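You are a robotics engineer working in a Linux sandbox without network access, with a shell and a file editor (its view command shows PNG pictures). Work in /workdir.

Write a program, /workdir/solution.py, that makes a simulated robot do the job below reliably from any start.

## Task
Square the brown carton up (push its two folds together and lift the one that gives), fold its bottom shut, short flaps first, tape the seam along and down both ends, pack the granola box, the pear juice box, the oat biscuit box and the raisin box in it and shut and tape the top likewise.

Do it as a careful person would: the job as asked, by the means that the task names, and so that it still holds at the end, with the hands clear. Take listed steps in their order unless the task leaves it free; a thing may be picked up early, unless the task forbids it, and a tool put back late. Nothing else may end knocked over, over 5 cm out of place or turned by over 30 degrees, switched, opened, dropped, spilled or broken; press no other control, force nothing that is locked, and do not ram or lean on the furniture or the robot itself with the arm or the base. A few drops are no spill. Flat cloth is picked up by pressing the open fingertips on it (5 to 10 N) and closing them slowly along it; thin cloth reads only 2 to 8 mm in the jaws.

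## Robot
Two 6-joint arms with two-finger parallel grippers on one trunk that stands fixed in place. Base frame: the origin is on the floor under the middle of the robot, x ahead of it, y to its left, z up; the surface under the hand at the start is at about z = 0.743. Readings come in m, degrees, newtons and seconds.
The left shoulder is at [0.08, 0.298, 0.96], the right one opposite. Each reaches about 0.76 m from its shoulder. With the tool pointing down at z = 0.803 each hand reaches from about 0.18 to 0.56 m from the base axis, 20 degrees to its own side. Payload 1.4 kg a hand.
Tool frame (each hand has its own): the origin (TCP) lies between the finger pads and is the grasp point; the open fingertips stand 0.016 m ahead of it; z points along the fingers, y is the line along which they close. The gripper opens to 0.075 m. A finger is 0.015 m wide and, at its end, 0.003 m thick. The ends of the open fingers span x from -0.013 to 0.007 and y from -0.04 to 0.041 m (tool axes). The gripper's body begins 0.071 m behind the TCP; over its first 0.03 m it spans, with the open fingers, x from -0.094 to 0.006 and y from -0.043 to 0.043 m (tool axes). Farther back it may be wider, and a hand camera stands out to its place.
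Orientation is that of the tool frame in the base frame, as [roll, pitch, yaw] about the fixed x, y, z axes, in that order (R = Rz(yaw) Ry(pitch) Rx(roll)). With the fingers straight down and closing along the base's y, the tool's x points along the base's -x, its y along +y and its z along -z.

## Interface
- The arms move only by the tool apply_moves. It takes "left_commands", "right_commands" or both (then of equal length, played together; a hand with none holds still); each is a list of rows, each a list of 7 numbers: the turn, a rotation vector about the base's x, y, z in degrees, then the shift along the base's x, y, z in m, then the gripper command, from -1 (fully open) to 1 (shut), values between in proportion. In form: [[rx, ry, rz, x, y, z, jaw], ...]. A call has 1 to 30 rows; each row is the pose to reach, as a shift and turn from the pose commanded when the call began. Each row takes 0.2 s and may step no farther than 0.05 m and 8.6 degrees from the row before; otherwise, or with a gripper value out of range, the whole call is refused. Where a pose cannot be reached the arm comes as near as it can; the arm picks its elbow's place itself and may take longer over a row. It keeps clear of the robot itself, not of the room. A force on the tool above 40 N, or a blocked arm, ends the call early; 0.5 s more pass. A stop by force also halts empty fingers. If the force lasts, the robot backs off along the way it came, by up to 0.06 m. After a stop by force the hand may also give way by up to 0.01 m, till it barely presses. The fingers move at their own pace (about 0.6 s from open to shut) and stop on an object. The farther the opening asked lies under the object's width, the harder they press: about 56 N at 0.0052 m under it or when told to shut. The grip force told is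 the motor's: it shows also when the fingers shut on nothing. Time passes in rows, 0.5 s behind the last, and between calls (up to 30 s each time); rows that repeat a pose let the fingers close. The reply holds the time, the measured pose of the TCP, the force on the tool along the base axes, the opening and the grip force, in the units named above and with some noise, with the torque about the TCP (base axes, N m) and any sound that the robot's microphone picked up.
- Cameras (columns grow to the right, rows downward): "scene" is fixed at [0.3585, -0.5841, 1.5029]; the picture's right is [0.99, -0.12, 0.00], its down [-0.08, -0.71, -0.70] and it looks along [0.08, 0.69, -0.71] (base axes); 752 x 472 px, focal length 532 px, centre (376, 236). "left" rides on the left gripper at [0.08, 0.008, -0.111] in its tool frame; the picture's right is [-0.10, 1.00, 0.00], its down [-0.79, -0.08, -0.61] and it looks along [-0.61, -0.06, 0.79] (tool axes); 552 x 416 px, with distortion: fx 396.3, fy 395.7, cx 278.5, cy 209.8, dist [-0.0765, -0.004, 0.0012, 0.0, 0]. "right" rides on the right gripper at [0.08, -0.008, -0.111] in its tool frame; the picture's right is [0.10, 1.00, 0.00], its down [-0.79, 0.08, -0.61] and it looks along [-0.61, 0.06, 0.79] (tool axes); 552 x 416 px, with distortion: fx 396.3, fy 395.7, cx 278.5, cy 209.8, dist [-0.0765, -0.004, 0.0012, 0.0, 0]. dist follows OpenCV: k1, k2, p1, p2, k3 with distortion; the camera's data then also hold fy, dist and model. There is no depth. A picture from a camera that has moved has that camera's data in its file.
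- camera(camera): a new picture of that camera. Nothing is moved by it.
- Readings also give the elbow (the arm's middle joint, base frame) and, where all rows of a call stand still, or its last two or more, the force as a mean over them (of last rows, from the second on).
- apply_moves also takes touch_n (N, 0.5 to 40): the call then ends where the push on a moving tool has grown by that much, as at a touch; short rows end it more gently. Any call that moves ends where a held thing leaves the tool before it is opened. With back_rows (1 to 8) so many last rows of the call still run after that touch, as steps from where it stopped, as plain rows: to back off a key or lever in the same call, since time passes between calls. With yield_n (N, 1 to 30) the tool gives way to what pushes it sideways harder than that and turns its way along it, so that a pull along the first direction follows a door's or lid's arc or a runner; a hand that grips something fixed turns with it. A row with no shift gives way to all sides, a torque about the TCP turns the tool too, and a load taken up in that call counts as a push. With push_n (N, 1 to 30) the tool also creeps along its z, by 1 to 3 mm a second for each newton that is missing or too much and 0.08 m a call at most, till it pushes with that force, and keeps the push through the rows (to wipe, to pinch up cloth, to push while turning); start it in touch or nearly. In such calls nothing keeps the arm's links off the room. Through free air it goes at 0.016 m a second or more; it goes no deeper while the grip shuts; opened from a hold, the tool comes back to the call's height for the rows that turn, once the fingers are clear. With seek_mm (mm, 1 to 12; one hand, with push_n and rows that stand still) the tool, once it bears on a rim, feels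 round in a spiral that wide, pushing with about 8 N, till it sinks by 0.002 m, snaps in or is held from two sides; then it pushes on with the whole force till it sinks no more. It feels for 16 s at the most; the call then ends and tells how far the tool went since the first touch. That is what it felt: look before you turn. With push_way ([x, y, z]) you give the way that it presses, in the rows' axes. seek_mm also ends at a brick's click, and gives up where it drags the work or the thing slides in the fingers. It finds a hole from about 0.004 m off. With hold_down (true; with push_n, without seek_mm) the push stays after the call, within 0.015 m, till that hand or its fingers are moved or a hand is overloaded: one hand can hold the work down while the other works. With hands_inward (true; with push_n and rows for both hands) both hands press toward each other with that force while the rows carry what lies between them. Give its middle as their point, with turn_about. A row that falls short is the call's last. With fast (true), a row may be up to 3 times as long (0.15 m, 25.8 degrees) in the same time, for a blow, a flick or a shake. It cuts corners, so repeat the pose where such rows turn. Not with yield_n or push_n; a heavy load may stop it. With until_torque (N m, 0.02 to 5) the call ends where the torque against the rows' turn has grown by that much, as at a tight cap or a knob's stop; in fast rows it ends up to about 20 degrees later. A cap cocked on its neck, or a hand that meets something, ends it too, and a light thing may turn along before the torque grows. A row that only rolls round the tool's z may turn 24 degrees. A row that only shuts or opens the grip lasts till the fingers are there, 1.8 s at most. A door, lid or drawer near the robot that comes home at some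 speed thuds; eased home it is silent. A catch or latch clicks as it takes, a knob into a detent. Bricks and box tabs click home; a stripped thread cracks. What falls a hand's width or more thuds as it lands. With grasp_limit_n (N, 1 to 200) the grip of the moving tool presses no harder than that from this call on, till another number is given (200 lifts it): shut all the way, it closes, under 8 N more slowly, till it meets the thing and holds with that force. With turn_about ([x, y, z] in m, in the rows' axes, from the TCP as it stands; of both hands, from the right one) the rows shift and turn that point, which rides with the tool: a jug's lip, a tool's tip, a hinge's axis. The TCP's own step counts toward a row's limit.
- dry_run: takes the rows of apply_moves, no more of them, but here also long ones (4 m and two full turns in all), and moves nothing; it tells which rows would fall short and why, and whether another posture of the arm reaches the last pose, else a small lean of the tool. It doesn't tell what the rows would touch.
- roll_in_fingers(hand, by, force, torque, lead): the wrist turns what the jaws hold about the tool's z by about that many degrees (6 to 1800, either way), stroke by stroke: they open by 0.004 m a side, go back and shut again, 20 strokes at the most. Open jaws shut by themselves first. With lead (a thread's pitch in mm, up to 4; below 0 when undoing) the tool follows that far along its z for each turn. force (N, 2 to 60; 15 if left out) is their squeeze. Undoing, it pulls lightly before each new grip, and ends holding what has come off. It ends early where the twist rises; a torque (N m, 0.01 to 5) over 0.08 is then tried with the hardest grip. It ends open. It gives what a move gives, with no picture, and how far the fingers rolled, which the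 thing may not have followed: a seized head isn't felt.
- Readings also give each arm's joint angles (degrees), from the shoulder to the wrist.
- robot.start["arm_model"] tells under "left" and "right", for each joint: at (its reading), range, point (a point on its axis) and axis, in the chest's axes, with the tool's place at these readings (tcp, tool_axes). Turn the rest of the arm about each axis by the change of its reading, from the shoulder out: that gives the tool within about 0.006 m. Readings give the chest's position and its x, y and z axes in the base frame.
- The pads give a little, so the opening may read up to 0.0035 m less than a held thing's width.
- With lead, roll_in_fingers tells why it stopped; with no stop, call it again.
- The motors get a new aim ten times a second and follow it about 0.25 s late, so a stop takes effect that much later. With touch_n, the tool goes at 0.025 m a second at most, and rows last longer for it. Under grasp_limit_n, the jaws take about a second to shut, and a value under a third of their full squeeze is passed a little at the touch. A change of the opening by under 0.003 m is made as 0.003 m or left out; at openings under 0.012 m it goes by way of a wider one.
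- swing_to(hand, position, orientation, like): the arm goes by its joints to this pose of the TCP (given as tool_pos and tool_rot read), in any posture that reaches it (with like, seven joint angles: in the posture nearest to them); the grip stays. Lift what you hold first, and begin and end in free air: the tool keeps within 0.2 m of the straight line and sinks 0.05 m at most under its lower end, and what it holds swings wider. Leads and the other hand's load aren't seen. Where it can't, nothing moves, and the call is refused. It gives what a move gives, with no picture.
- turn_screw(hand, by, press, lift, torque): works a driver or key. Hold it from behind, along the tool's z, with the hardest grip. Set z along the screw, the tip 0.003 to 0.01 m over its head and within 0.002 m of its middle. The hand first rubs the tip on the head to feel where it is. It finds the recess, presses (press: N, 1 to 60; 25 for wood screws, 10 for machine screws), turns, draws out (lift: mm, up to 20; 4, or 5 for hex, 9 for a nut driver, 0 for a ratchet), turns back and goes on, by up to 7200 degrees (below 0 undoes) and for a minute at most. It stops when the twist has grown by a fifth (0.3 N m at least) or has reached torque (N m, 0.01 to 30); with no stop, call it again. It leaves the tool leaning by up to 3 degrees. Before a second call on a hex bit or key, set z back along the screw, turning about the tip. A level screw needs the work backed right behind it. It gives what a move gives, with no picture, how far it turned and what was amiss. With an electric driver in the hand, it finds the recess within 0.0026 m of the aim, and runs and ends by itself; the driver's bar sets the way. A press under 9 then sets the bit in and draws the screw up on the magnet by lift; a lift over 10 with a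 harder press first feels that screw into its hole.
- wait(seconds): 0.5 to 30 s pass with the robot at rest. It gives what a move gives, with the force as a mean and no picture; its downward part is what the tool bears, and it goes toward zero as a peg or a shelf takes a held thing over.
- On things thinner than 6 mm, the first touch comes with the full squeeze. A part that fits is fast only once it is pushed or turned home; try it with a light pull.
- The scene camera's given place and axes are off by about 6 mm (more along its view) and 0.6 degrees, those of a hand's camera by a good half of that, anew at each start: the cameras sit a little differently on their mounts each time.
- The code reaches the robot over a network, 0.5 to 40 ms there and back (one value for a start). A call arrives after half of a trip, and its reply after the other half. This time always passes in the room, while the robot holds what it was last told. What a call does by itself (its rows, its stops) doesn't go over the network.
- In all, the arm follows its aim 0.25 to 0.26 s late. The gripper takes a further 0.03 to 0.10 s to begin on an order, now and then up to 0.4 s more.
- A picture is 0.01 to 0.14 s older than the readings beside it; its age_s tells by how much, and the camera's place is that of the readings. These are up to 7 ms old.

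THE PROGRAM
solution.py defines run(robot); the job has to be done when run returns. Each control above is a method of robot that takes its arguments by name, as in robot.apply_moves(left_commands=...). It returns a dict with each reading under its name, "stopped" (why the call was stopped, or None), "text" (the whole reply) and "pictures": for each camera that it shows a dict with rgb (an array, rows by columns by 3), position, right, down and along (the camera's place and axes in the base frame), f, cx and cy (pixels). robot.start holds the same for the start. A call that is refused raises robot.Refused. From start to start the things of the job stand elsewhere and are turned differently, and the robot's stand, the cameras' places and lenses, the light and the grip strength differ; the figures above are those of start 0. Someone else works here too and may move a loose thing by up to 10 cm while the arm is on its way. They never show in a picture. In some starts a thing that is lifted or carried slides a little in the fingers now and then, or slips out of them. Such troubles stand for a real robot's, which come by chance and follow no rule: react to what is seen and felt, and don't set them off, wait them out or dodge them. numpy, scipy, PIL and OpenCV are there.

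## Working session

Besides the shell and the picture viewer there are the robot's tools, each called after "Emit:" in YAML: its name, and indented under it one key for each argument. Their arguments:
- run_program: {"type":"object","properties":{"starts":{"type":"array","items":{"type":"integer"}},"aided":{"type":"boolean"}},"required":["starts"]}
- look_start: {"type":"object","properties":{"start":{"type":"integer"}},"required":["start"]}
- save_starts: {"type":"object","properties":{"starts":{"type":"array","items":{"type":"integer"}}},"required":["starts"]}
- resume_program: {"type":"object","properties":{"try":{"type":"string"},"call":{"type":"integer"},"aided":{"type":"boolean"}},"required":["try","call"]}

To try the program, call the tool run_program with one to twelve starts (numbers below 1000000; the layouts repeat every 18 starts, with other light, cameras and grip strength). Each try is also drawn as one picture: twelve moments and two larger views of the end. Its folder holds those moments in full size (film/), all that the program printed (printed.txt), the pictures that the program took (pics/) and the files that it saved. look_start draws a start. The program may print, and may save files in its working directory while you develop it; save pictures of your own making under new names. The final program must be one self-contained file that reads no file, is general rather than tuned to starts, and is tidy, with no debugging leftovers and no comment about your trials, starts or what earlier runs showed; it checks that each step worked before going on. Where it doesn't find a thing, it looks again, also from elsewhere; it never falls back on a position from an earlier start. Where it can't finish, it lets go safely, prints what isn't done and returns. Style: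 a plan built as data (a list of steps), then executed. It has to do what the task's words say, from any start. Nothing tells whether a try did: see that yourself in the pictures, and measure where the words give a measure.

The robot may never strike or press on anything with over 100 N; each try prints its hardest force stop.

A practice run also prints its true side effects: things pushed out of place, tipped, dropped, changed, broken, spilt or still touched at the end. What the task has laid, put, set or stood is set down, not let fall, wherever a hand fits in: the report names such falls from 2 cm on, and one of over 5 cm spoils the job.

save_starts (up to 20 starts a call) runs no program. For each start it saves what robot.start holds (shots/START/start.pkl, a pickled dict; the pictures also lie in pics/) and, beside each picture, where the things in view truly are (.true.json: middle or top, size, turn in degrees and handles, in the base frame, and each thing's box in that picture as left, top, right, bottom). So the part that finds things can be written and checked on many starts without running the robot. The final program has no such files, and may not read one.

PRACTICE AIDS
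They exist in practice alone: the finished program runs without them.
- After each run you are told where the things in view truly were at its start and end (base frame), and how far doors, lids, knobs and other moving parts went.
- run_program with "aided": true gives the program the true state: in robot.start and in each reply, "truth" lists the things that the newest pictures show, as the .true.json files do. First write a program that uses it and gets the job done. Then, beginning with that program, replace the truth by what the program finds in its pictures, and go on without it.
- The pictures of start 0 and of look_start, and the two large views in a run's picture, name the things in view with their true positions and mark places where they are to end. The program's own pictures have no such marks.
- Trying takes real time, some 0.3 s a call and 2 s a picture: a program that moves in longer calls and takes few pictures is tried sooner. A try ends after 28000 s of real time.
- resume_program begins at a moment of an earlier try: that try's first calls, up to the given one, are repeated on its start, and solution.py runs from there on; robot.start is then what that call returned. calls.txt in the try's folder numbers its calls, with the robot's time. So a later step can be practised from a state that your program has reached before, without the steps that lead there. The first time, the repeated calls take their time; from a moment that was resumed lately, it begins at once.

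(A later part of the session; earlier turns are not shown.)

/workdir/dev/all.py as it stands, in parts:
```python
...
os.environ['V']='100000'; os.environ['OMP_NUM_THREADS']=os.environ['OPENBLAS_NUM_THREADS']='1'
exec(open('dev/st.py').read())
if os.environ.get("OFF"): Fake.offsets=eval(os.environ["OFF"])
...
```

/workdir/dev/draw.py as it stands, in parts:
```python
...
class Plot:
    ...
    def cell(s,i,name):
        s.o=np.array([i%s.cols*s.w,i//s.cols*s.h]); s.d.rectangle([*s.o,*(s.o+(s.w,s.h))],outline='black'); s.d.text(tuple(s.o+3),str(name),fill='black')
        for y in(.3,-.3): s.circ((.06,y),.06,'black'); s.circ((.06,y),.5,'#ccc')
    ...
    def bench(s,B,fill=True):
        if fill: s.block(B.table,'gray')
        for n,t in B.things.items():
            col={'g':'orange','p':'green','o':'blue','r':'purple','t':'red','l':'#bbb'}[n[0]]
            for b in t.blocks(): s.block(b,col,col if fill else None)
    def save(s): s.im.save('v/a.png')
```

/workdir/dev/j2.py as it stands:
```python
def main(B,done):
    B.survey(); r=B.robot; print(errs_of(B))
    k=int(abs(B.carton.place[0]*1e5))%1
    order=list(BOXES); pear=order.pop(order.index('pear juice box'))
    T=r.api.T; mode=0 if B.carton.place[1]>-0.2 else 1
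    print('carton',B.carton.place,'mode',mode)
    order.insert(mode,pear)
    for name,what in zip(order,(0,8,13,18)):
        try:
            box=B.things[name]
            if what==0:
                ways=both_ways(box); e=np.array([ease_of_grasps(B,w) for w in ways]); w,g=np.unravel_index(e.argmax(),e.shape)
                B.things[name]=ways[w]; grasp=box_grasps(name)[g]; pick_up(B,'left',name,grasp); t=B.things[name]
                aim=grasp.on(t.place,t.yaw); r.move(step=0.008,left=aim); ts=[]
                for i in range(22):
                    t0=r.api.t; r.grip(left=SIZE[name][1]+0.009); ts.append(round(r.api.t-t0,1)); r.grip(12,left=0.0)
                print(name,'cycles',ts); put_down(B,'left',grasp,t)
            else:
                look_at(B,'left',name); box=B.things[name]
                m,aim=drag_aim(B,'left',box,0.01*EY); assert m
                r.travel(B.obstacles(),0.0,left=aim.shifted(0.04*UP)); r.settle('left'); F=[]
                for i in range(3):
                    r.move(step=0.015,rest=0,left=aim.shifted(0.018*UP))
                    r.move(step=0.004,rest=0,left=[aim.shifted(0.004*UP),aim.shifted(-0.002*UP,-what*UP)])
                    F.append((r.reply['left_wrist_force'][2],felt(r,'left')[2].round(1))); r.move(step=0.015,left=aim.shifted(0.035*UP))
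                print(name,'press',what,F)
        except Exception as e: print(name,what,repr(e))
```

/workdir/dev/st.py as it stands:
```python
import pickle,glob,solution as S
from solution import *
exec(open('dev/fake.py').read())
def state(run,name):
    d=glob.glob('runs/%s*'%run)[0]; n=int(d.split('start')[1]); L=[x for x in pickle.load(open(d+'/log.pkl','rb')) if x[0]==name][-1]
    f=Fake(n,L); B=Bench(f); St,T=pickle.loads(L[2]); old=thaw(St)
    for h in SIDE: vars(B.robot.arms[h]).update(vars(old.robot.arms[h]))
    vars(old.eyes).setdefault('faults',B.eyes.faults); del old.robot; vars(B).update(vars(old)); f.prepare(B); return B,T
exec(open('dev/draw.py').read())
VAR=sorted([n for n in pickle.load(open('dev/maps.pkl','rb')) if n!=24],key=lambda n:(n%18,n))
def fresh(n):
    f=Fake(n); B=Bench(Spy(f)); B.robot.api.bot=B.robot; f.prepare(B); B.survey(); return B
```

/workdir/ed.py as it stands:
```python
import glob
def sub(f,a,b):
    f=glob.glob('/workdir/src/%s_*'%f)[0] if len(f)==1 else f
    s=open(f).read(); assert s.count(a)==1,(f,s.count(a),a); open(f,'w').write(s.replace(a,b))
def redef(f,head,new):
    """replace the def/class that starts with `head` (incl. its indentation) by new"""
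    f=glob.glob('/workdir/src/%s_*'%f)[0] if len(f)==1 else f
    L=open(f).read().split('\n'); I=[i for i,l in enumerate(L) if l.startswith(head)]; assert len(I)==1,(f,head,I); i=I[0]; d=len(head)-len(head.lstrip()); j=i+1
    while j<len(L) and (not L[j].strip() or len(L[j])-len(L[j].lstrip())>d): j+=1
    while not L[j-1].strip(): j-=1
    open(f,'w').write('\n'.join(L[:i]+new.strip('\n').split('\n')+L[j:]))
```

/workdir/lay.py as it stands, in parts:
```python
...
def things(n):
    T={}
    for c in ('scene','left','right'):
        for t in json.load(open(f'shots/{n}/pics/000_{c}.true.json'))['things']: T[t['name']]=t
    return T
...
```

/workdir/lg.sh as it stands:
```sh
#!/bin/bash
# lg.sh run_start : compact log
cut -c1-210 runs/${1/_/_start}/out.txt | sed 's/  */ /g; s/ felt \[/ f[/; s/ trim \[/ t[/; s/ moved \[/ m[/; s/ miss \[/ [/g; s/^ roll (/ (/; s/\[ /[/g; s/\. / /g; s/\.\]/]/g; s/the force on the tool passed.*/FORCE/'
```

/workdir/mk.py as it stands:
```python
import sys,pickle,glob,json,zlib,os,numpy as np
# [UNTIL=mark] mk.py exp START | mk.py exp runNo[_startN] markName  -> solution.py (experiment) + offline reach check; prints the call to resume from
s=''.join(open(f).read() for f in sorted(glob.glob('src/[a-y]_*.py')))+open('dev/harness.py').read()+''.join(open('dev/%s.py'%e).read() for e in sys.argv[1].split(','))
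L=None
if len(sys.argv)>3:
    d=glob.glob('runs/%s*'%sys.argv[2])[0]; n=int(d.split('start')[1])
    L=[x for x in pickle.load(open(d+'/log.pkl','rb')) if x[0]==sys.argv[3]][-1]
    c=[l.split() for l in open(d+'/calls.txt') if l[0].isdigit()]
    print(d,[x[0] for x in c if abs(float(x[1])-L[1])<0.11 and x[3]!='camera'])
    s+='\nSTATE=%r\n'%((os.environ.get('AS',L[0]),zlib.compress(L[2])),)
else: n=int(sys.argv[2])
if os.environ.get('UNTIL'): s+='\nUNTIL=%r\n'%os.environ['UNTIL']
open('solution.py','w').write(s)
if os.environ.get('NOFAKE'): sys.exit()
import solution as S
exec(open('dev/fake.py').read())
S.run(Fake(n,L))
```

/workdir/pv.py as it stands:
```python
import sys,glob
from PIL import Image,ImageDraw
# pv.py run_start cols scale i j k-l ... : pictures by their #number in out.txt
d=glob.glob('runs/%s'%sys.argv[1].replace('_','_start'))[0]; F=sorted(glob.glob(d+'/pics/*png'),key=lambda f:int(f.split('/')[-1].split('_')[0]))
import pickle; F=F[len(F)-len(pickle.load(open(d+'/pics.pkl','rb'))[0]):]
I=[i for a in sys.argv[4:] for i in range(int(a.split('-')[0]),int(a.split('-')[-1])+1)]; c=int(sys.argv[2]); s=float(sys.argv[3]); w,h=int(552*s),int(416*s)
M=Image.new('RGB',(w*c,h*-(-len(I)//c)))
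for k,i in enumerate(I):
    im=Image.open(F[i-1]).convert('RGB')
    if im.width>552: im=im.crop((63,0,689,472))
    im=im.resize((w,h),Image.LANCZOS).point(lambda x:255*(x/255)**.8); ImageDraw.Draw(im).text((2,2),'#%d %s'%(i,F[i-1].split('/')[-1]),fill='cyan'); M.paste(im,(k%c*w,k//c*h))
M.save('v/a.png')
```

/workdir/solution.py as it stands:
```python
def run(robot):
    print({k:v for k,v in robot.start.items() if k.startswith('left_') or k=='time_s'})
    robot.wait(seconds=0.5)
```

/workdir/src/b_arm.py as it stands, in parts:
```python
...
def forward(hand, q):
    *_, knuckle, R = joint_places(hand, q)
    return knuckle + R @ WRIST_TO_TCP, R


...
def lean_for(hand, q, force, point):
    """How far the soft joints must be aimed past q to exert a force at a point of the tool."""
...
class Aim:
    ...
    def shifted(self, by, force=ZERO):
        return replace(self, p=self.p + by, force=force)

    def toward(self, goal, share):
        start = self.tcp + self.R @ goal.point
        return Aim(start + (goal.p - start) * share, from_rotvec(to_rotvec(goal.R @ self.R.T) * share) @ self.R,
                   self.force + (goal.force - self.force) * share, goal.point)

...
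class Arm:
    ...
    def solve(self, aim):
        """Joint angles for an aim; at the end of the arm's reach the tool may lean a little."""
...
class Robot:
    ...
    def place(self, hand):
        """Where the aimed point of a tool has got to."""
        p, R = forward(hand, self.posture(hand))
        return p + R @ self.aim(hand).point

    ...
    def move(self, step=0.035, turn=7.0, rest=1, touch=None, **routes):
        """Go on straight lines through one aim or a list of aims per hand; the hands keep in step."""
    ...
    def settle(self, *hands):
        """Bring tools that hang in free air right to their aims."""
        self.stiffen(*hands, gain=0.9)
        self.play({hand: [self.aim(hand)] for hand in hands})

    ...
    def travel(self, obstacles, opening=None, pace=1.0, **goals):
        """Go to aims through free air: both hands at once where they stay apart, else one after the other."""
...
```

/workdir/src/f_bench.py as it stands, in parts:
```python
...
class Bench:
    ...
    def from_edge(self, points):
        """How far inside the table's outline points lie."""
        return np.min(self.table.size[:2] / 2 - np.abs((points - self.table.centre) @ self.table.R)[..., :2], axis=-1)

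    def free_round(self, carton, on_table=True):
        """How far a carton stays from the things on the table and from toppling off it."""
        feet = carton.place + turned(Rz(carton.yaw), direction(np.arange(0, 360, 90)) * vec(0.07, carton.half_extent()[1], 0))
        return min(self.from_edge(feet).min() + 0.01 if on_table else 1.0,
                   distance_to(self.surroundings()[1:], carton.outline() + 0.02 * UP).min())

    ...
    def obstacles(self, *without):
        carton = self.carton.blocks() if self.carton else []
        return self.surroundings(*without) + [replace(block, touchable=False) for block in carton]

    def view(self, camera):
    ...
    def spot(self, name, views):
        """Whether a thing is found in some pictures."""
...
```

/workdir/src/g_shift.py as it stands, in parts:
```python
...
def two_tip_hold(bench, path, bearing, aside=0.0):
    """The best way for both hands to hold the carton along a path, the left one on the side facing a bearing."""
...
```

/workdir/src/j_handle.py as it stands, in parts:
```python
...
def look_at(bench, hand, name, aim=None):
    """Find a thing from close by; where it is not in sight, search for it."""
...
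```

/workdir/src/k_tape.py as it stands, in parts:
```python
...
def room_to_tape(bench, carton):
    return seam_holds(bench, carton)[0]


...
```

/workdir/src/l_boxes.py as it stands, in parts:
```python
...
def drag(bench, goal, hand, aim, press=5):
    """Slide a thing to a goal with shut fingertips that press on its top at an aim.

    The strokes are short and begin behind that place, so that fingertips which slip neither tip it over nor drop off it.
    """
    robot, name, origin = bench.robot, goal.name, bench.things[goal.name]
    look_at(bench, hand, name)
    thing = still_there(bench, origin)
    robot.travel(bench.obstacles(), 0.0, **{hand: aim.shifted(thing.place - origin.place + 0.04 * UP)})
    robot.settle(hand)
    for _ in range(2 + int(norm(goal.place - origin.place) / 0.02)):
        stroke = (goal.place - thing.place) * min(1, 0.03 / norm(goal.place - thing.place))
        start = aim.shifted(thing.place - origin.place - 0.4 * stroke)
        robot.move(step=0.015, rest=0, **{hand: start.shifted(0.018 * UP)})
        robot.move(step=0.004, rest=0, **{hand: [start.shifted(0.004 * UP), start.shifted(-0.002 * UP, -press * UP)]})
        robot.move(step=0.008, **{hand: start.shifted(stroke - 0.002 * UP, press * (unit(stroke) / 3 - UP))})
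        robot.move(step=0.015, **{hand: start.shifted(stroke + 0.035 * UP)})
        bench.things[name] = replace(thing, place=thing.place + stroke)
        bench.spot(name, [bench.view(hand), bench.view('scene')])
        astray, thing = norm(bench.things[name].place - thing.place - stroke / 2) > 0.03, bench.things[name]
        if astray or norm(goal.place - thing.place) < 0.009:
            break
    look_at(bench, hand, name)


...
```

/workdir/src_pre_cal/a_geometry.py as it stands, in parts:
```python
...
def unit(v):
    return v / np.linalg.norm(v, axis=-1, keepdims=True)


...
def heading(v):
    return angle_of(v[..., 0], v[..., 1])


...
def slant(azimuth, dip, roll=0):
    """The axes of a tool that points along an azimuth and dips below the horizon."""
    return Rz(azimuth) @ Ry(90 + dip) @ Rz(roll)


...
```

```bash
cd /workdir; sed -n 1,94p src/b_arm.py
```

```text
# ---------------------------------------------------------------- the arms

SIDE = {'left': 1.0, 'right': -1.0}
OTHER = {'left': 'right', 'right': 'left'}
ARM_BASE = {hand: vec(0.06, 0.3 * side, 0.96) for hand, side in SIDE.items()}
UPPER_ARM, FOREARM, FOREARM_BEND, WRIST = 0.264, 0.2523, 13.76, 0.074
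WRIST_TO_TCP = vec(0.044, 0, 0.1665)
Q_MIN, Q_MAX = vec(-148, -88, 20, -88, -88, -118), vec(173, 118, 175, 88, 88, 118)
SWEEP = vec(8, 7, 6, 4, 3, 2) / 1000               # about how far the hand goes per degree of a joint
TRUED = vec(0, 32, 124, 24, 0, 0)                  # the posture in which the TCP lies where it is read
SAG = vec(0, 0.7, 0.4, 0, 0, 0)                    # how far the arm's weight takes the joints past their readings
STIFFNESS = vec(80, 80, 80, 10, 10, 10)            # N m per radian
FULL_OPENING = 0.075
TIP = vec(-0.003, 0, 0.016)                        # between the fingertips, in the tool frame
CAMERA = vec(0.08, 0, -0.111)
TRUNK = Block(vec(-0.05, 0, 0.766), np.eye(3), vec(0.422, 0.866, 0.222))
MAST = Block(vec(-0.028, 0, 1.2), np.eye(3), vec(0.065, 0.06, 0.8))


def joint_places(hand, q):
    """Shoulder, elbow, both wrist joints and the tool's axes for joint angles q."""
    azimuth, lift, bend, flex, yaw, roll = np.moveaxis(q, -1, 0)
    pitch = lift + bend + flex
    pitches = vec(90, lift, lift + bend - FOREARM_BEND, pitch)[..., None]
    links = (sin(pitches) * direction(azimuth)[..., None, :] + cos(pitches) * UP)
    places = ARM_BASE[hand] + np.cumsum(links * [[0.02], [UPPER_ARM], [FOREARM], [WRIST]], axis=-2)
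    return *np.moveaxis(places, -2, 0), Rz(azimuth) @ Ry(pitch) @ Rx(yaw) @ Rz(roll)


def forward(hand, q):
    *_, knuckle, R = joint_places(hand, q)
    return knuckle + R @ WRIST_TO_TCP, R


def inverse(hand, p, R):
    """Joint angles for a tool pose, and by how much the arm could stretch farther."""
    c = p - R @ WRIST_TO_TCP - ARM_BASE[hand]
    azimuth = heading(c)
    M = Rz(-azimuth) @ R
    yaw = -np.degrees(np.arcsin(np.clip(M[..., 1, 2], -1, 1)))
    pitch = (angle_of(M[..., 2, 2], M[..., 0, 2]) + 30) % 360 - 30
    out, up = norm(c * LEVEL) - 0.02 - WRIST * sin(pitch), c[..., 2] - WRIST * cos(pitch)
    span = np.hypot(out, up)
    bend = np.degrees(np.arccos(np.clip((span ** 2 - UPPER_ARM ** 2 - FOREARM ** 2) / (2 * UPPER_ARM * FOREARM), -1, 1)))
    shoulder = angle_of(up, out) - angle_of(UPPER_ARM + FOREARM * cos(bend), FOREARM * sin(bend))
    elbow = bend + FOREARM_BEND
    q = vec(azimuth, shoulder, elbow, pitch - shoulder - elbow, yaw, angle_of(M[..., 1, 1], M[..., 1, 0]))
    return q, UPPER_ARM + FOREARM - span


def truing(offsets):
    """The shift with which the robot makes up for the offsets of an arm's joints."""
    return np.subtract(*forward('left', np.array([TRUED - offsets, TRUED]))[0])


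def misreading(hand, q, offsets):
    """By how much real joint angles q exceed those that are read; an outstretched arm cannot make all of the shift."""
    p, R = forward(hand, q)
    change = 100 * (inverse(hand, p + truing(offsets) / 100, R)[0] - q)
    return offsets + change / np.maximum(np.abs(change).max(axis=-1, keepdims=True) / 12, 1)


def really(hand, read, offsets):
    """The real joint angles, from those that are read."""
    q = read
    for _ in range(6):
        q = read + misreading(hand, q, offsets)
    return q


def lean_for(hand, q, force, point):
    """How far the soft joints must be aimed past q to exert a force at a point of the tool."""
    shoulder, elbow, wrist, knuckle, R = joint_places(hand, q)
    at = knuckle + R @ (WRIST_TO_TCP + point)
    across = Rz(q[0])[:, 1]
    axes = np.array([UP, across, across, across, R @ Rz(-q[5])[:, 0], R[:, 2]])
    places = np.array([ARM_BASE[hand], shoulder, elbow, wrist, knuckle, knuckle])
    return np.degrees(np.cross(axes, at - places) @ force / STIFFNESS)


def friction(q):
    """The degrees by which each joint trails; the shoulder trails more as the arm reaches out."""
    return vec(0.35, 0.88 + 0.95 * sin(q[1]), 0.95, 0.75, 0.6, 0.5)


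def hand_balls(opening):
    """Balls that cover the hand and its camera: x, y, z in the tool frame, radius, and leeway for touching."""
    half = opening / 2
    paired = np.array([(-0.003, half + 0.001, 0.009, 0.007, 0.03), (-0.010, half + 0.003, -0.012, 0.012, 0.014),
                       (-0.020, 0.7 * half + 0.008, -0.038, 0.020, 0.007),
                       (-0.016, 0.021, -0.082, 0.024, 0), (-0.071, 0.021, -0.086, 0.024, 0)])
    single = [(-0.044, 0, -0.125, 0.036, 0), (0.082, 0, -0.122, 0.027, 0), (0.03, 0, -0.13, 0.014, 0)]
    return np.vstack([paired, paired * (1, -1, 1, 1, 1), single])
```

```bash
cd /workdir && grep -h "> drag" runs/09[3-9]*/out.txt runs/101*/out.txt /tmp/fake*.txt | sort | uniq | cut -c1-140
```

```text
  > drag granola box (0.63 0.22 60) -> (0.62 0.26 60) left z [ 0.5  -0.07 -0.87] nx -0.50
  > drag granola box (0.67 0.10 13) -> (0.67 0.14 13) left z [ 0.48 -0.15 -0.87] nx -0.00
  > drag granola box (0.69 0.02 9) -> (0.68 0.10 9) left z [ 0.7  -0.31 -0.64] nx -0.00
  > drag granola box (0.69 0.03 12) -> (0.68 0.11 12) left z [ 0.7  -0.3  -0.64] nx -0.00
  > drag granola box (0.69 0.03 14) -> (0.67 0.11 14) left z [ 0.59 -0.26 -0.77] nx -0.00
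  > drag granola box (0.69 0.04 12) -> (0.67 0.11 12) left z [ 0.59 -0.25 -0.77] nx -0.00
  > drag oat biscuit box (0.45 -0.04 85) -> (0.64 0.03 85) left z [ 0.38 -0.33 -0.87] nx -0.17
  > drag oat biscuit box (0.60 0.14 46) -> (0.62 0.22 46) left z [ 0.48 -0.14 -0.87] nx -0.50
  > drag oat biscuit box (0.61 0.21 82) -> (0.57 0.27 82) left z [ 0.49 -0.09 -0.87] nx -0.50
  > drag oat biscuit box (0.62 0.12 70) -> (0.53 0.20 70) left z [ 0.48 -0.15 -0.87] nx -0.17
  > drag oat biscuit box (0.63 -0.07 141) -> (0.60 -0.06 141) right z [ 0.46  0.19 -0.87] nx -0.00
  > drag oat biscuit box (0.63 -0.07 142) -> (0.60 -0.06 142) right z [ 0.46  0.19 -0.87] nx -0.00
  > drag oat biscuit box (0.64 -0.15 -5) -> (0.68 0.09 -5) right z [ 0.71  0.49 -0.5 ] nx -0.30
  > drag oat biscuit box (0.64 0.03 85) -> (0.56 0.16 85) left z [ 0.45 -0.21 -0.87] nx -0.00
  > drag oat biscuit box (0.65 -0.10 -10) -> (0.61 0.10 -10) right z [ 0.61  0.21 -0.77] nx -0.22
  > drag oat biscuit box (0.65 -0.10 170) -> (0.61 0.10 170) right z [ 0.61  0.21 -0.77] nx -0.22
  > drag oat biscuit box (0.67 -0.00 -10) -> (0.68 0.08 -10) left z [ 0.53 -0.55 -0.64] nx -0.77
  > drag oat biscuit box (0.67 -0.00 -10) -> (0.69 0.08 -10) left z [ 0.53 -0.55 -0.64] nx -0.77
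  > drag oat biscuit box (0.67 0.00 -10) -> (0.68 0.08 -10) left z [ 0.53 -0.55 -0.64] nx -0.77
  > drag oat biscuit box (0.67 0.00 -10) -> (0.69 0.08 -10) left z [ 0.53 -0.55 -0.64] nx -0.77
  > drag oat biscuit box (0.67 0.00 -11) -> (0.68 0.08 -11) left z [ 0.53 -0.55 -0.64] nx -0.77
  > drag oat biscuit box (0.67 0.00 -11) -> (0.69 0.08 -11) left z [ 0.53 -0.55 -0.64] nx -0.77
  > drag oat biscuit box (0.68 -0.00 -10) -> (0.67 0.08 -10) left z [ 0.53 -0.55 -0.64] nx -0.77
  > drag oat biscuit box (0.68 -0.00 -10) -> (0.69 0.08 -10) left z [ 0.53 -0.55 -0.64] nx -0.77
  > drag oat biscuit box (0.68 -0.00 -9) -> (0.67 0.08 -9) left z [ 0.53 -0.55 -0.64] nx -0.77
  > drag oat biscuit box (0.68 -0.00 66) -> (0.49 0.16 66) left z [ 0.53 -0.55 -0.64] nx -0.77
  > drag oat biscuit box (0.68 -0.00 66) -> (0.53 0.13 66) left z [ 0.53 -0.55 -0.64] nx -0.77
  > drag oat biscuit box (0.68 -0.01 64) -> (0.49 0.15 64) left z [ 0.53 -0.55 -0.64] nx -0.77
  > drag oat biscuit box (0.68 -0.01 64) -> (0.49 0.16 64) left z [ 0.53 -0.55 -0.64] nx -0.77
  > drag oat biscuit box (0.68 -0.01 65) -> (0.49 0.15 65) left z [ 0.53 -0.55 -0.64] nx -0.77
  > drag oat biscuit box (0.68 -0.01 65) -> (0.49 0.16 65) left z [ 0.53 -0.55 -0.64] nx -0.77
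  > drag oat biscuit box (0.68 -0.01 66) -> (0.49 0.15 66) left z [ 0.53 -0.55 -0.64] nx -0.77
  > drag oat biscuit box (0.68 -0.01 67) -> (0.49 0.15 67) left z [ 0.53 -0.55 -0.64] nx -0.77
  > drag oat biscuit box (0.68 0.02 22) -> (0.61 0.05 22) left z [ 0.7  -0.31 -0.64] nx -0.00
  > drag oat biscuit box (0.69 -0.00 66) -> (0.49 0.16 66) left z [ 0.53 -0.55 -0.64] nx -0.77
  > drag oat biscuit box (0.69 -0.01 65) -> (0.49 0.15 65) left z [ 0.53 -0.55 -0.64] nx -0.77
  > drag oat biscuit box (0.69 -0.01 65) -> (0.49 0.15 65) left z [ 0.6  -0.63 -0.5 ] nx -0.71
  > drag oat biscuit box (0.69 -0.01 65) -> (0.50 0.15 65) left z [ 0.6  -0.62 -0.5 ] nx -0.71
  > drag oat biscuit box (0.69 -0.01 65) -> (0.50 0.15 65) left z [ 0.6  -0.63 -0.5 ] nx -0.71
  > drag oat biscuit box (0.69 -0.01 66) -> (0.49 0.15 66) left z [ 0.53 -0.55 -0.64] nx -0.77
  > drag oat biscuit box (0.69 -0.01 66) -> (0.49 0.16 66) left z [ 0.53 -0.55 -0.64] nx -0.77
  > drag oat biscuit box (0.69 -0.01 66) -> (0.50 0.15 66) left z [ 0.6  -0.62 -0.5 ] nx -0.71
  > drag oat biscuit box (0.69 -0.01 66) -> (0.50 0.15 66) left z [ 0.6  -0.63 -0.5 ] nx -0.71
  > drag oat biscuit box (0.69 -0.01 68) -> (0.50 0.15 68) left z [ 0.6  -0.62 -0.5 ] nx -0.71
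  > drag oat biscuit box (0.69 -0.02 68) -> (0.68 0.06 68) left z [ 0.68 -0.34 -0.64] nx -0.26
  > drag oat biscuit box (0.69 -0.05 71) -> (0.68 0.03 71) right z [ 0.71  0.28 -0.64] nx -0.63
  > drag oat biscuit box (0.69 -0.05 71) -> (0.72 0.15 71) left z [ 0.72 -0.4  -0.57] nx -0.00
  > drag oat biscuit box (0.70 -0.03 69) -> (0.68 0.05 69) right z [ 0.7   0.3  -0.64] nx -0.26
  > drag oat biscuit box (0.70 -0.05 70) -> (0.68 0.03 70) right z [ 0.71  0.28 -0.64] nx -0.26
  > drag oat biscuit box (0.70 -0.05 71) -> (0.68 0.03 71) right z [ 0.71  0.28 -0.64] nx -0.63
  > drag oat biscuit box (0.71 0.01 -18) -> (0.70 0.09 -18) left z [ 0.55 -0.53 -0.64] nx -0.63
  > drag oat biscuit box (0.72 0.14 76) -> (0.52 0.14 76) left z [ 0.72 -0.48 -0.5 ] nx -0.00
  > drag oat biscuit box (0.72 0.15 71) -> (0.52 0.15 71) left z [ 0.73 -0.47 -0.5 ] nx -0.00
  > drag pear juice box (0.24 0.34 48) -> (0.28 0.34 48) left z [-0.17 -0.04 -0.98] nx 0.17
  > drag pear juice box (0.28 0.15 -35) -> (0.32 0.15 -35) right z [ 0.07  0.16 -0.98] nx -0.17
  > drag pear juice box (0.40 0.17 -21) -> (0.44 0.18 -21) left z [ 0.47 -0.18 -0.87] nx -0.17
  > drag pear juice box (0.48 0.12 76) -> (0.52 0.10 76) left z [ 0.46 -0.2  -0.87] nx -0.41
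  > drag raisin box (0.40 0.25 -8) -> (0.48 0.22 -8) left z [ 0.17 -0.03 -0.98] nx -0.17
  > drag raisin box (0.56 -0.00 85) -> (0.54 0.03 85) left z [ 0.43 -0.26 -0.87] nx -0.00
  > drag raisin box (0.56 -0.00 85) -> (0.54 0.03 85) left z [ 0.43 -0.26 -0.87] nx -0.50
  > drag raisin box (0.57 0.01 1) -> (0.73 0.01 1) left z [ 0.67 -0.38 -0.64] nx -0.26
  > drag raisin box (0.59 -0.11 112) -> (0.58 -0.07 112) right z [ 0.47  0.17 -0.87] nx -0.50
  > drag raisin box (0.60 0.13 33) -> (0.56 0.20 33) left z [ 0.4  -0.3  -0.87] nx -0.17
  > drag raisin box (0.60 0.14 392) -> (0.54 0.19 392) left z [ 0.4  -0.3  -0.87] nx -0.17
  > drag raisin box (0.62 0.02 33) -> (0.60 0.13 33) left z [ 0.45 -0.23 -0.87] nx -0.00
  > drag raisin box (0.62 0.02 394) -> (0.60 0.14 394) left z [ 0.45 -0.22 -0.87] nx -0.00
  > drag raisin box (0.62 0.15 95) -> (0.59 0.17 95) left z [ 0.48 -0.13 -0.87] nx -0.17
  > drag raisin box (0.64 -0.01 23) -> (0.58 0.04 23) right z [ 0.45  0.22 -0.87] nx -0.00
  > drag raisin box (0.65 0.05 82) -> (0.53 0.15 82) left z [ 0.47 -0.44 -0.77] nx -0.64
  > drag raisin box (0.65 0.05 82) -> (0.53 0.15 82) left z [ 0.59 -0.25 -0.77] nx -0.64
  > drag raisin box (0.67 0.14 93) -> (0.55 0.24 93) left z [ 0.48 -0.13 -0.87] nx -0.00
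  > drag raisin box (0.73 0.01 1) -> (0.68 0.11 1) left z [ 0.63 -0.59 -0.5 ] nx -0.30
  > drag raisin box (0.73 0.06 76) -> (0.54 0.13 76) left z [ 0.72 -0.26 -0.64] nx -0.00
  > drag raisin box (0.74 0.07 -12) -> (0.70 0.14 -12) left z [ 0.78 -0.26 -0.57] nx -0.00
  > drag raisin box (0.75 0.07 -12) -> (0.71 0.14 -12) left z [ 0.78 -0.26 -0.57] nx -0.00
  > drag tape gun (0.43 -0.70 22) -> (0.40 -0.64 22) right z [ 0.46 -0.45 -0.77] nx -0.06
  > drag tape gun (0.45 -0.77 22) -> (0.43 -0.70 22) right z [ 0.44 -0.47 -0.77] nx -0.06
  > drag tape gun (0.50 -0.64 98) -> (0.44 -0.61 98) right z [ 0.52 -0.38 -0.77] nx -0.06
  > drag tape gun (0.56 -0.50 52) -> (0.49 -0.50 52) right z [ 0.61 -0.2  -0.77] nx -0.06
  > drag tape gun (0.56 -0.68 86) -> (0.50 -0.65 86) right z [ 0.52 -0.37 -0.77] nx -0.06
  > drag tape gun (0.58 -0.34 92) -> (0.54 -0.40 92) right z [ 0.16 -0.07 -0.98] nx -0.06
  > drag tape gun (0.61 -0.49 45) -> (0.54 -0.49 45) right z [ 0.62 -0.18 -0.77] nx -0.06
  > drag tape gun (0.63 -0.29 86) -> (0.58 -0.34 86) right z [ 0.16 -0.06 -0.98] nx -0.00
  > drag tape gun (0.64 -0.13 70) -> (0.58 -0.17 70) right z [ 0.61  0.21 -0.77] nx -0.06
  > drag tape gun (0.64 -0.53 41) -> (0.59 -0.48 41) right z [ 0.61 -0.2  -0.77] nx -0.06
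  > drag tape gun (0.68 -0.56 37) -> (0.63 -0.51 37) right z [ 0.6  -0.22 -0.77] nx -0.06
  > drag tape gun (0.71 -0.29 74) -> (0.64 -0.29 74) right z [ 0.47 -0.16 -0.87] nx -0.00
  > drag tape gun (0.73 -0.12 55) -> (0.66 -0.12 55) right z [ 0.61  0.19 -0.77] nx -0.06
```

```bash
cd /workdir && cat > dev/j3.py <<'EOF'

def compliance(hand,q,point):
    def tip(q): p,R=forward(hand,q); return p+R@point
    return np.array([tip(q+lean_for(hand,q,0.1*e,point))-tip(q) for e in np.eye(3)])*10
def main(B,done):
    r=B.robot; name='pear juice box'
    for dip,roll,sgn,press in ((60,70,1,5),(60,70,-1,5),(80,0,1,5),(80,0,-1,5),(100,0,1,5),(60,70,-1,2),(60,70,1,2)):
        look_at(B,'left',name); box=B.things[name]
        out=unit((box.place-ARM_BASE['left'])*LEVEL); stroke=0.03*sgn*out
        aim=Aim(box.at(SIZE[name]*UP),slant(heading(out),dip,roll),-UP)
        try: q=r.arms['left'].solve(aim.shifted(0.04*UP))
        except Failed: print('no',dip); continue
        C=compliance('left',q,aim.point); 
        r.travel(B.obstacles(),0.0,left=aim.shifted(0.04*UP)); r.settle('left')
        start=aim.shifted(-0.4*stroke)
        r.move(step=0.015,rest=0,left=start.shifted(0.018*UP))
        a=start.shifted(-0.002*UP,-press*UP); b=start.shifted(stroke-0.002*UP,press*(unit(stroke)/3-UP))
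        r.move(step=0.004,rest=0,left=[start.shifted(0.004*UP),a]); o=[]
        for k in range(5):
            if k: r.move(step=0.008,rest=0,left=a.toward(b,k/4))
            F=vec(*r.reply['left_wrist_force']); m=(r.place('left')-start.p)*1000
            o.append('s%.0f z%.0f F%.0f,%.0f'%(m@unit(stroke),m[2],-F@unit(stroke),F[2]))
        r.move(step=0.015,left=start.shifted(stroke+0.035*UP))
        B.things[name]=replace(box,place=box.place+stroke); B.spot(name,[B.view('left'),B.view('scene')])
        print('dip',dip,sgn,press,'Czz %.1f w %.2f'%(C[2,2]*1000,C[2]@unit(stroke)/C[2,2]),' | '.join(o),'moved %.0f'%((B.things[name].place-box.place)@unit(stroke)*1000))
EOF
V=2500 timeout 300 python3 mk.py p,j3 101_start15 pack3 | cut -c1-100
```

```text
runs/101_start15 ['635']
dip 60 1 5 Czz 4.0 w 1.17 s0 z-2 F-3,3 | s8 z-2 F-3,3 | s15 z-2 F-3,3 | s23 z-2 F-3,3 | s30 z-2 F-3,
dip 60 -1 5 Czz 4.3 w -1.10 s-0 z-2 F3,3 | s7 z-2 F3,3 | s15 z-2 F3,3 | s22 z-2 F3,3 | s30 z-2 F3,3 
dip 80 1 5 Czz 2.1 w 0.84 s-0 z-2 F-3,3 | s7 z-2 F-3,3 | s15 z-2 F-3,3 | s22 z-2 F-3,3 | s30 z-2 F-3
dip 80 -1 5 Czz 2.4 w -0.76 s0 z-2 F3,3 | s8 z-2 F3,3 | s15 z-2 F3,3 | s23 z-2 F3,3 | s30 z-2 F3,3 m
dip 100 1 5 Czz 2.5 w -0.34 s-0 z-2 F-3,3 | s7 z-2 F-3,3 | s15 z-2 F-3,3 | s22 z-2 F-3,3 | s30 z-2 F
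dip 60 -1 2 Czz 4.3 w -1.10 s-0 z-2 F3,3 | s7 z-2 F3,3 | s15 z-2 F3,3 | s22 z-2 F3,3 | s30 z-2 F3,3 
dip 60 1 2 Czz 4.0 w 1.17 s0 z-2 F-3,3 | s8 z-2 F-3,3 | s15 z-2 F-3,3 | s23 z-2 F-3,3 | s30 z-2 F-3,
== mark end 1048.1 cpu 1
```

Emit:
resume_program:
  try: "101_start15"
  call: 635
  aided: true

```text
start 15: the program ran to its end; ended at 1052 s after 98 calls; force stops 0; side effects: none; picture: runs/107_start15/film.png
truly, at the start (base frame, m): brown carton middle [0.414, -0.29, 0.748], turned -107.0 degrees; granola box middle [0.372, 0.104, 0.764], turned -128.0 degrees; brown carton inside top [0.372, -0.277, 0.835], turned -107.0 degrees; pear juice box middle [0.508, 0.049, 0.764], turned -3.0 degrees; oat biscuit box middle [0.449, -0.043, 0.761], turned 84.0 degrees; raisin box middle [0.619, 0.014, 0.758], turned -147.0 degrees; brown carton left bottom flap middle [0.339, -0.23, 0.755], turned to 0.0 degrees (shut 90.0, open 0.0); brown carton front bottom flap middle [0.325, -0.262, 0.748], turned to 0.0 degrees (shut 90.0, open 0.0); brown carton left wall middle [0.425, -0.256, 0.755], turned to 2.0 degrees (shut 90.0, open 0.0); brown carton back bottom flap middle [0.275, -0.425, 0.758], turned to 0.0 degrees (shut 90.0, open 0.0); brown carton left top flap middle [0.511, -0.283, 0.755], turned to 0.0 degrees (shut 90.0, open 0.0); brown carton back wall middle [0.364, -0.452, 0.758], turned to 178.0 degrees (shut 90.0, open 0.0); brown carton front top flap middle [0.504, -0.318, 0.748], turned to 0.0 degrees (shut 90.0, open 0.0); brown carton back top flap middle [0.454, -0.48, 0.758], turned to 0.0 degrees (shut 90.0, open 0.0)
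truly, at the end (base frame, m): brown carton middle [0.432, -0.123, 0.798], turned -141.0 degrees; granola box middle [0.363, -0.121, 0.771], turned 36.0 degrees; pear juice box middle [0.438, 0.169, 0.763], turned -20.0 degrees; raisin box middle [0.437, -0.05, 0.765], turned -140.0 degrees; brown carton left wall middle [0.472, 0.021, 0.798], turned to 89.8 degrees (shut 90.0, open 0.0); brown carton left top flap middle [0.473, 0.021, 0.888], turned to -1.4 degrees (shut 90.0, open 0.0); brown carton back wall middle [0.323, 0.012, 0.798], turned to 90.2 degrees (shut 90.0, open 0.0); brown carton left bottom flap middle [0.439, -0.006, 0.752], turned to 89.8 degrees (shut 90.0, open 0.0); brown carton back top flap middle [0.323, 0.011, 0.892], turned to 1.5 degrees (shut 90.0, open 0.0); brown carton front bottom flap middle [0.405, -0.09, 0.748], turned to 90.0 degrees (shut 90.0, open 0.0); brown carton front top flap middle [0.431, -0.123, 0.892], turned to 0.9 degrees (shut 90.0, open 0.0); brown carton right bottom flap middle [0.316, -0.105, 0.752], turned to 89.7 degrees (shut 90.0, open 0.0); brown carton right wall middle [0.282, -0.132, 0.798], turned to 89.8 degrees (shut 90.0, open 0.0); brown carton right top flap middle [0.282, -0.132, 0.888], turned to -0.0 degrees (shut 90.0, open 0.0); red tape gun middle [0.323, -0.678, 0.775], turned -4.0 degrees
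truly, parts that move: brown carton left bottom flap turns from 90 (shut) to 0 (open) degrees: 0 at the start, 0 to 89.8 on the way, 89.8 at the end; brown carton front bottom flap turns from 90 (shut) to 0 (open) degrees: 0 at the start, 0 to 90.1 on the way, 90 at the end; brown carton left wall turns from 90 (shut) to 0 (open) degrees: 2 at the start, 2 to 89.8 on the way, 89.8 at the end; brown carton back bottom flap turns from 90 (shut) to 0 (open) degrees: 0 at the start, 0 to 90.1 on the way, 90.1 at the end; brown carton left top flap turns from 90 (shut) to 0 (open) degrees: 0 at the start, -1.5 to 0 on the way, -1.4 at the end; brown carton back wall turns from 90 (shut) to 0 (open) degrees: 178 at the start, 90.2 to 178 on the way, 90.2 at the end; brown carton front top flap turns from 90 (shut) to 0 (open) degrees: 0 at the start, 0 to 0.9 on the way, 0.9 at the end; brown carton back top flap turns from 90 (shut) to 0 (open) degrees: 0 at the start, -0.7 to 3.3 on the way, 1.5 at the end
```

```bash
cd /workdir && grep -v "^   " runs/107*/out.txt
```

```text
dip 60 1 5 Czz 3.9 w 1.18 s-0 z2 F2,13 | s11 z1 F4,10 | s18 z1 F8,11 | s25 z2 F8,10 | s34 z2 F6,8 moved 40
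dip 60 -1 5 Czz 4.3 w -1.09 s0 z-0 F-2,13 | s2 z2 F5,3 | s9 z2 F5,3 | s17 z2 F3,6 | s27 z2 F4,6 moved 36
dip 80 1 5 Czz 2.1 w 0.86 s-0 z-1 F2,10 | s1 z-1 F5,7 | s2 z-1 F7,8 | s6 z-1 F7,6 | s14 z-1 F6,7 moved 9
dip 80 -1 5 Czz 2.2 w -0.82 s1 z-1 F1,8 | s1 z0 F4,4 | s5 z0 F4,5 | s14 z-0 F5,8 | s23 z0 F6,3 moved 14
dip 100 1 5 Czz 2.4 w -0.35 s1 z-2 F-2,9 | s2 z-2 F7,7 | s2 z-2 F7,5 | s12 z-2 F8,6 | s26 z-2 F9,7 moved 21
dip 60 -1 2 Czz 4.1 w -1.13 s-0 z1 F-2,7 | s1 z3 F5,1 | s9 z3 F4,1 | s16 z3 F5,2 | s23 z3 F4,1 moved 12
dip 60 1 2 Czz 4.0 w 1.15 s-1 z0 F2,10 | s11 z1 F4,3 | s19 z1 F5,5 | s25 z1 F6,6 | s33 z1 F6,6 moved 35
== mark end 1051.6 cpu 4
```

```bash
cd /workdir && cat > solution.py <<'EOF'
def run(robot):
    print({k:v for k,v in robot.start.items() if k in ('time_s','left_tool_pos','left_wrist_force')})
EOF
python3 pv.py 101_15 4 0.6 266 268 270 272
```

```text
(no output)
```

Emit:
resume_program:
  try: "101_start15"
  call: 651

```text
start 15: the program ran to its end; ended at 969 s after 0 calls; force stops 0; side effects: bp juice is still touched; picture: runs/108_start15/film.png
truly, at the start (base frame, m): brown carton middle [0.414, -0.29, 0.748], turned -107.0 degrees; granola box middle [0.372, 0.104, 0.764], turned -128.0 degrees; brown carton inside top [0.372, -0.277, 0.835], turned -107.0 degrees; pear juice box middle [0.508, 0.049, 0.764], turned -3.0 degrees; oat biscuit box middle [0.449, -0.043, 0.761], turned 84.0 degrees; raisin box middle [0.619, 0.014, 0.758], turned -147.0 degrees; brown carton left bottom flap middle [0.339, -0.23, 0.755], turned to 0.0 degrees (shut 90.0, open 0.0); brown carton front bottom flap middle [0.325, -0.262, 0.748], turned to 0.0 degrees (shut 90.0, open 0.0); brown carton left wall middle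 [0.425, -0.256, 0.755], turned to 2.0 degrees (shut 90.0, open 0.0); brown carton back bottom flap middle [0.275, -0.425, 0.758], turned to 0.0 degrees (shut 90.0, open 0.0); brown carton left top flap middle [0.511, -0.283, 0.755], turned to 0.0 degrees (shut 90.0, open 0.0); brown carton back wall middle [0.364, -0.452, 0.758], turned to 178.0 degrees (shut 90.0, open 0.0); brown carton front top flap middle [0.504, -0.318, 0.748], turned to 0.0 degrees (shut 90.0, open 0.0); brown carton back top flap middle [0.454, -0.48, 0.758], turned to 0.0 degrees (shut 90.0, open 0.0)
truly, at the end (base frame, m): brown carton middle [0.434, -0.071, 0.798], turned -131.0 degrees; granola box middle [0.366, -0.082, 0.771], turned 47.0 degrees; brown carton inside top [0.368, -0.015, 0.754], turned -131.0 degrees; pear juice box middle [0.426, 0.165, 0.762], turned -23.0 degrees; oat biscuit box middle [0.308, -0.031, 0.768], turned 51.0 degrees; raisin box middle [0.426, 0.001, 0.765], turned -130.0 degrees; brown carton left wall middle [0.447, 0.078, 0.798], turned to 89.8 degrees (shut 90.0, open 0.0); brown carton left bottom flap middle [0.419, 0.045, 0.752], turned to 89.8 degrees (shut 90.0, open 0.0); brown carton left top flap middle [0.448, 0.079, 0.888], turned to -1.5 degrees (shut 90.0, open 0.0); brown carton back wall middle [0.302, 0.042, 0.798], turned to 90.2 degrees (shut 90.0, open 0.0); brown carton back bottom flap middle [0.334, 0.014, 0.748], turned to 90.0 degrees (shut 90.0, open 0.0); brown carton back top flap middle [0.302, 0.041, 0.892], turned to 1.4 degrees (shut 90.0, open 0.0); brown carton front bottom flap middle [0.401, -0.043, 0.748], turned to 90.1 degrees (shut 90.0, open 0.0); brown carton right bottom flap middle [0.316, -0.074, 0.752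], turned to 89.8 degrees (shut 90.0, open 0.0); brown carton front top flap middle [0.433, -0.071, 0.892], turned to 0.9 degrees (shut 90.0, open 0.0); brown carton right wall middle [0.288, -0.107, 0.798], turned to 89.8 degrees (shut 90.0, open 0.0)
truly, parts that move: brown carton left bottom flap turns from 90 (shut) to 0 (open) degrees: 0 at the start, 0 to 89.8 on the way, 89.8 at the end; brown carton front bottom flap turns from 90 (shut) to 0 (open) degrees: 0 at the start, 0 to 90.1 on the way, 90.1 at the end; brown carton left wall turns from 90 (shut) to 0 (open) degrees: 2 at the start, 2 to 89.8 on the way, 89.8 at the end; brown carton back bottom flap turns from 90 (shut) to 0 (open) degrees: 0 at the start, 0 to 90.1 on the way, 90 at the end; brown carton left top flap turns from 90 (shut) to 0 (open) degrees: 0 at the start, -1.5 to 0 on the way, -1.5 at the end; brown carton back wall turns from 90 (shut) to 0 (open) degrees: 178 at the start, 90.2 to 178 on the way, 90.2 at the end; brown carton front top flap turns from 90 (shut) to 0 (open) degrees: 0 at the start, 0 to 0.9 on the way, 0.9 at the end; brown carton back top flap turns from 90 (shut) to 0 (open) degrees: 0 at the start, -0.7 to 3.1 on the way, 1.4 at the end
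{'time_s': 968.6, 'left_tool_pos': [0.3975, 0.1604, 0.7916], 'left_wrist_force': [-3.1, 3.5, 15.4]}
```

View /workdir/v/a.png

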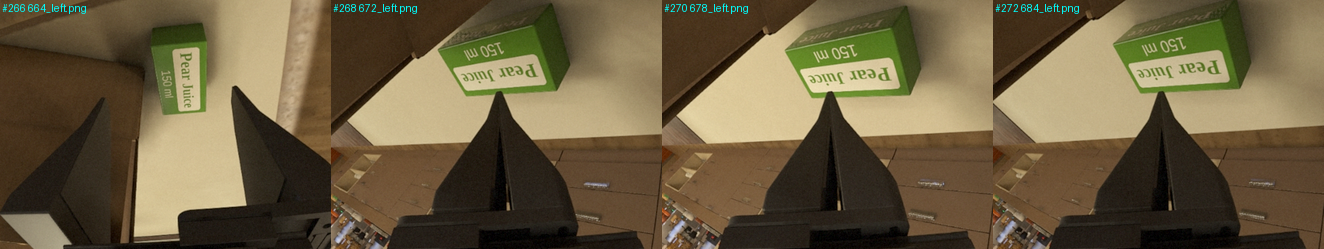

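```bash
cd /workdir && python3 - <<'EOF'
exec(open('ed.py').read())
sub('l','''        robot.move(step=0.004, rest=0, **{hand: [start.shifted(0.004 * UP), start.shifted(-0.002 * UP, -press * UP)]})
        robot.move(step=0.008, **{hand: start.shifted(stroke - 0.002 * UP, press * (unit(stroke) / 3 - UP))})
''','''        force = press * np.interp(aim.R[:, 2] @ unit(stroke), (0, 0.5), (1, 0.4)) * (unit(stroke) / 3 - UP)
        robot.move(step=0.004, rest=0, **{hand: [start.shifted(ZERO, -share * UP) for share in (0, 0.7, 1.4)]})
        robot.move(step=0.006, **{hand: [start.shifted(share * stroke - 0.002 * UP, force) for share in (0.25, 1)]})
''')
sub('l','''neither tip it over nor drop off it.
''','''neither tip it over nor drop off it.
    Fingers that lean into the stroke wedge themselves down, so they are pressed less.
''')
EOF
./lg.sh 101_7 | grep -E ">|==|!!|carton" | cut -c1-200 | head -40
```

```text
== mark fail1 20.3 cpu 12
== mark rec1 35.5 cpu 13
== mark fail2 57.6 cpu 25
== mark rec2 72.4 cpu 25
== mark survey 94.3 cpu 37
 > choose_station (0.50 0.07 63) -> (0.45 0.00 20) spare 0.014 
 > plan_shift (0.50 0.07 63) -> (0.44 0.03 35)
 > plan_shift (0.44 0.03 37) -> (0.45 0.02 20)
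 > plan_shift (0.45 0.02 16) -> (0.45 0.00 20)
== mark square 221.8 cpu 41
 > choose_station (0.38 0.15 21) -> (0.38 0.15 21) spare 0.024 
 > pinch_flap left at [87 -60 114] z [-0.19 -0.5 -0.84] x [-0.11 0.87 -0.49]
 !! 241.8 apply_moves ["left hand out of reach, approached as far as the arm can: row 1 (row 1: the arm can't take that pose from this posture; short by 0.0 m and 4.0 degrees)"]
== mark stand 250.5 cpu 43
 > choose_station (0.35 0.14 13) -> (0.35 0.14 13) spare 0.010 
 > pinch_flap left at [10 122 120] z [0.5 -0 -0.87] x [-0.87 -0 -0.5 ]
 > choose_station (0.36 0.15 16) -> (0.36 0.15 16) spare 0.017 
 > pinch_flap left at [-10 -122 120] z [0.5 0 -0.87] x [-0.87 -0 -0.5 ]
 > choose_station (0.36 0.14 17) -> (0.46 -0.02 0) spare 0.033 
 > pinch_flap left at [-87 -11 123] z [0.01 -0.5 -0.87] x [0 0.87 -0.5 ]
== mark shorts 354.7 cpu 54
 > choose_station (0.46 -0.01 0) -> (0.41 0.01 61) spare 0.010 
 > choose_station (0.46 -0.01 0) -> (0.41 0.01 61) spare 0.010 
 > plan_shift (0.46 -0.01 0) -> (0.44 -0.00 61)
 > plan_shift (0.43 0.01 61) -> (0.42 0.01 61)
 > choose_station (0.42 0.01 62) -> (0.42 0.01 62) spare 0.020 
 > pinch_flap left at [87 15 123] z [0 -0.34 -0.94] x [-0 0.94 -0.34]
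== mark longs 502.1 cpu 91
 > choose_station (0.42 0.00 63) -> (0.41 0.01 61) spare 0.010 
 > choose_station (0.42 0.00 63) -> (0.41 0.01 61) spare 0.010 
tape the bottom: there is no way to slide the carton
== mark fail3 502.1 cpu 123
== mark rec3 539.6 cpu 124
 > choose_station (0.42 0.00 63) -> (0.41 0.01 61) spare 0.010 
 > choose_station (0.42 0.00 63) -> (0.41 0.01 61) spare 0.010 
tape the bottom: there is no way to slide the carton
== mark fail4 539.6 cpu 155
== mark rec4 577.1 cpu 157
 > choose_station (0.42 0.00 63) -> (0.41 0.01 61) spare 0.010 
 > choose_station (0.42 0.00 63) -> (0.41 0.01 61) spare 0.010 
```

```bash
cd /workdir && NOFAKE=1 python3 mk.py p 0; cat dev/draw.py | head -30; cat > /tmp/t2.py <<'EOF'
exec(open('dev/st.py').read())
B,T=state('101_start7','longs'); c=B.carton; print(c.place,c.yaw,'room',room_to_tape(B,c),'edge',B.from_edge(c.place),'free',B.free_round(c),[a.offsets.round(1) for a in B.robot.arms.values()])
g=replace(c,place=vec(.415,.01,B.z),yaw=61.); print('edge',B.from_edge(g.place),B.free_round(g),room_to_tape(B,g),[two_tip_hold(B,[c,g],b)[0] for b in (90,0,180)])
for yaw in (46,56,61,66):
    print(yaw)
    for x in (.40,.43,.46,.49):
        print('  ',x,' '.join('%4.0f/%3.0f'%(1000*room_to_tape(B,k),1000*B.free_round(k)) for y in (-.11,-.07,-.03,.01,.05) for k in [replace(c,place=vec(x,y,B.z),yaw=yaw)]))
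P=Plot(2,2,450); P.cell(0,'7'); P.bench(B); B2,_=state('101_start11','longs2'); P.cell(1,'11'); P.bench(B2); P.save()
EOF
python3 /tmp/t2.py
```

```text
from PIL import Image,ImageDraw
import numpy as np
class Plot:
    def __init__(s,n,cols=7,k=190):
        s.k=k; s.w=int(1.6*k); s.h=int(1.05*k); s.cols=cols; s.im=Image.new('RGB',(s.w*cols,s.h*-(-n//cols)),'white'); s.d=ImageDraw.Draw(s.im)
    def cell(s,i,name):
        s.o=np.array([i%s.cols*s.w,i//s.cols*s.h]); s.d.rectangle([*s.o,*(s.o+(s.w,s.h))],outline='black'); s.d.text(tuple(s.o+3),str(name),fill='black')
        for y in(.3,-.3): s.circ((.06,y),.06,'black'); s.circ((.06,y),.5,'#ccc')
    def P(s,p): return tuple(s.o+np.array([(.75-p[1])*s.k,(1.05-p[0])*s.k]))
    def circ(s,c,r,col):
        a=np.linspace(-1.7,1.7,30) if r>.2 else np.linspace(0,6.3,20); s.d.line([s.P((c[0]+r*np.cos(t),c[1]+r*np.sin(t))) for t in a],fill=col)
    def block(s,b,col,fill=None):
        import cv2
        c=np.array([b.centre+b.R@(b.size*np.array(v)/2) for v in [(x,y,z) for x in(-1,1) for y in(-1,1) for z in(-1,1)]]); h=cv2.convexHull(np.float32(c[:,:2]))[:,0]
        s.d.polygon([s.P(p) for p in h],outline=col,fill=fill)
    def bench(s,B,fill=True):
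        if fill: s.block(B.table,'gray')
        for n,t in B.things.items():
            col={'g':'orange','p':'green','o':'blue','r':'purple','t':'red','l':'#bbb'}[n[0]]
            for b in t.blocks(): s.block(b,col,col if fill else None)
    def save(s): s.im.save('v/a.png')
[0.42  0.001 0.733] 63.07044879028009 room -0.009286188736236576 edge 0.06501817617699918 free 0.013252298538636955 [array([ 0.3, -0.1,  0.4,  1.8,  1.1, -2.6]), array([ 0. ,  0.4,  0.2, -2.4,  2. , -0.5])]
edge 0.06568386274344035 0.012768279502498639 0.009961259480053344 [np.float64(0.006539268624445768), np.float64(0.019778218911368738), np.float64(-0.024987177814146434)]
46
   0.4   15/-74    3/-51   -0/-28   -1/ -5   -3/ 18
   0.43    5/-50   -1/-27   -2/ -4   -3/ 19   -1/ 42
   0.46   -1/-25   -1/ -2   -2/ 21   -1/ 44   -1/ 67
   0.49   -1/ -0   -2/ 23   -2/ 45   -1/ 68   -1/ 91
56
   0.4    6/-71    5/-48    4/-25    3/ -2   -0/ 21
   0.43   13/-46   21/-23   17/ -0   -1/ 23   -1/ 46
   0.46  -37/-22  -37/  1  -37/ 24  -16/ 47  -20/ 70
   0.49  -51/  3  -40/ 26  -37/ 49  -37/ 72  -37/ 95
61
   0.4   -2/-68   -1/-45   -2/-22   -2/  0   -1/ 23
   0.43  -37/-44  -37/-21  -14/  2    1/ 25   -5/ 48
   0.46  -48/-19  -37/  4  -37/ 27  -37/ 50  -37/ 73
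   0.49  -81/  5  -70/ 28  -64/ 51  -62/ 74  -64/ 97
66
   0.4  -37/-69  -37/-46   -6/-23   -6/ -0   -6/ 23
   0.43  -47/-44  -37/-21  -37/  2  -37/ 25  -37/ 47
   0.46  -79/-20  -67/  3  -61/ 26  -59/ 49  -61/ 72
   0.49 -112/  5 -100/ 28  -94/ 51  -93/ 74  -95/ 97
```

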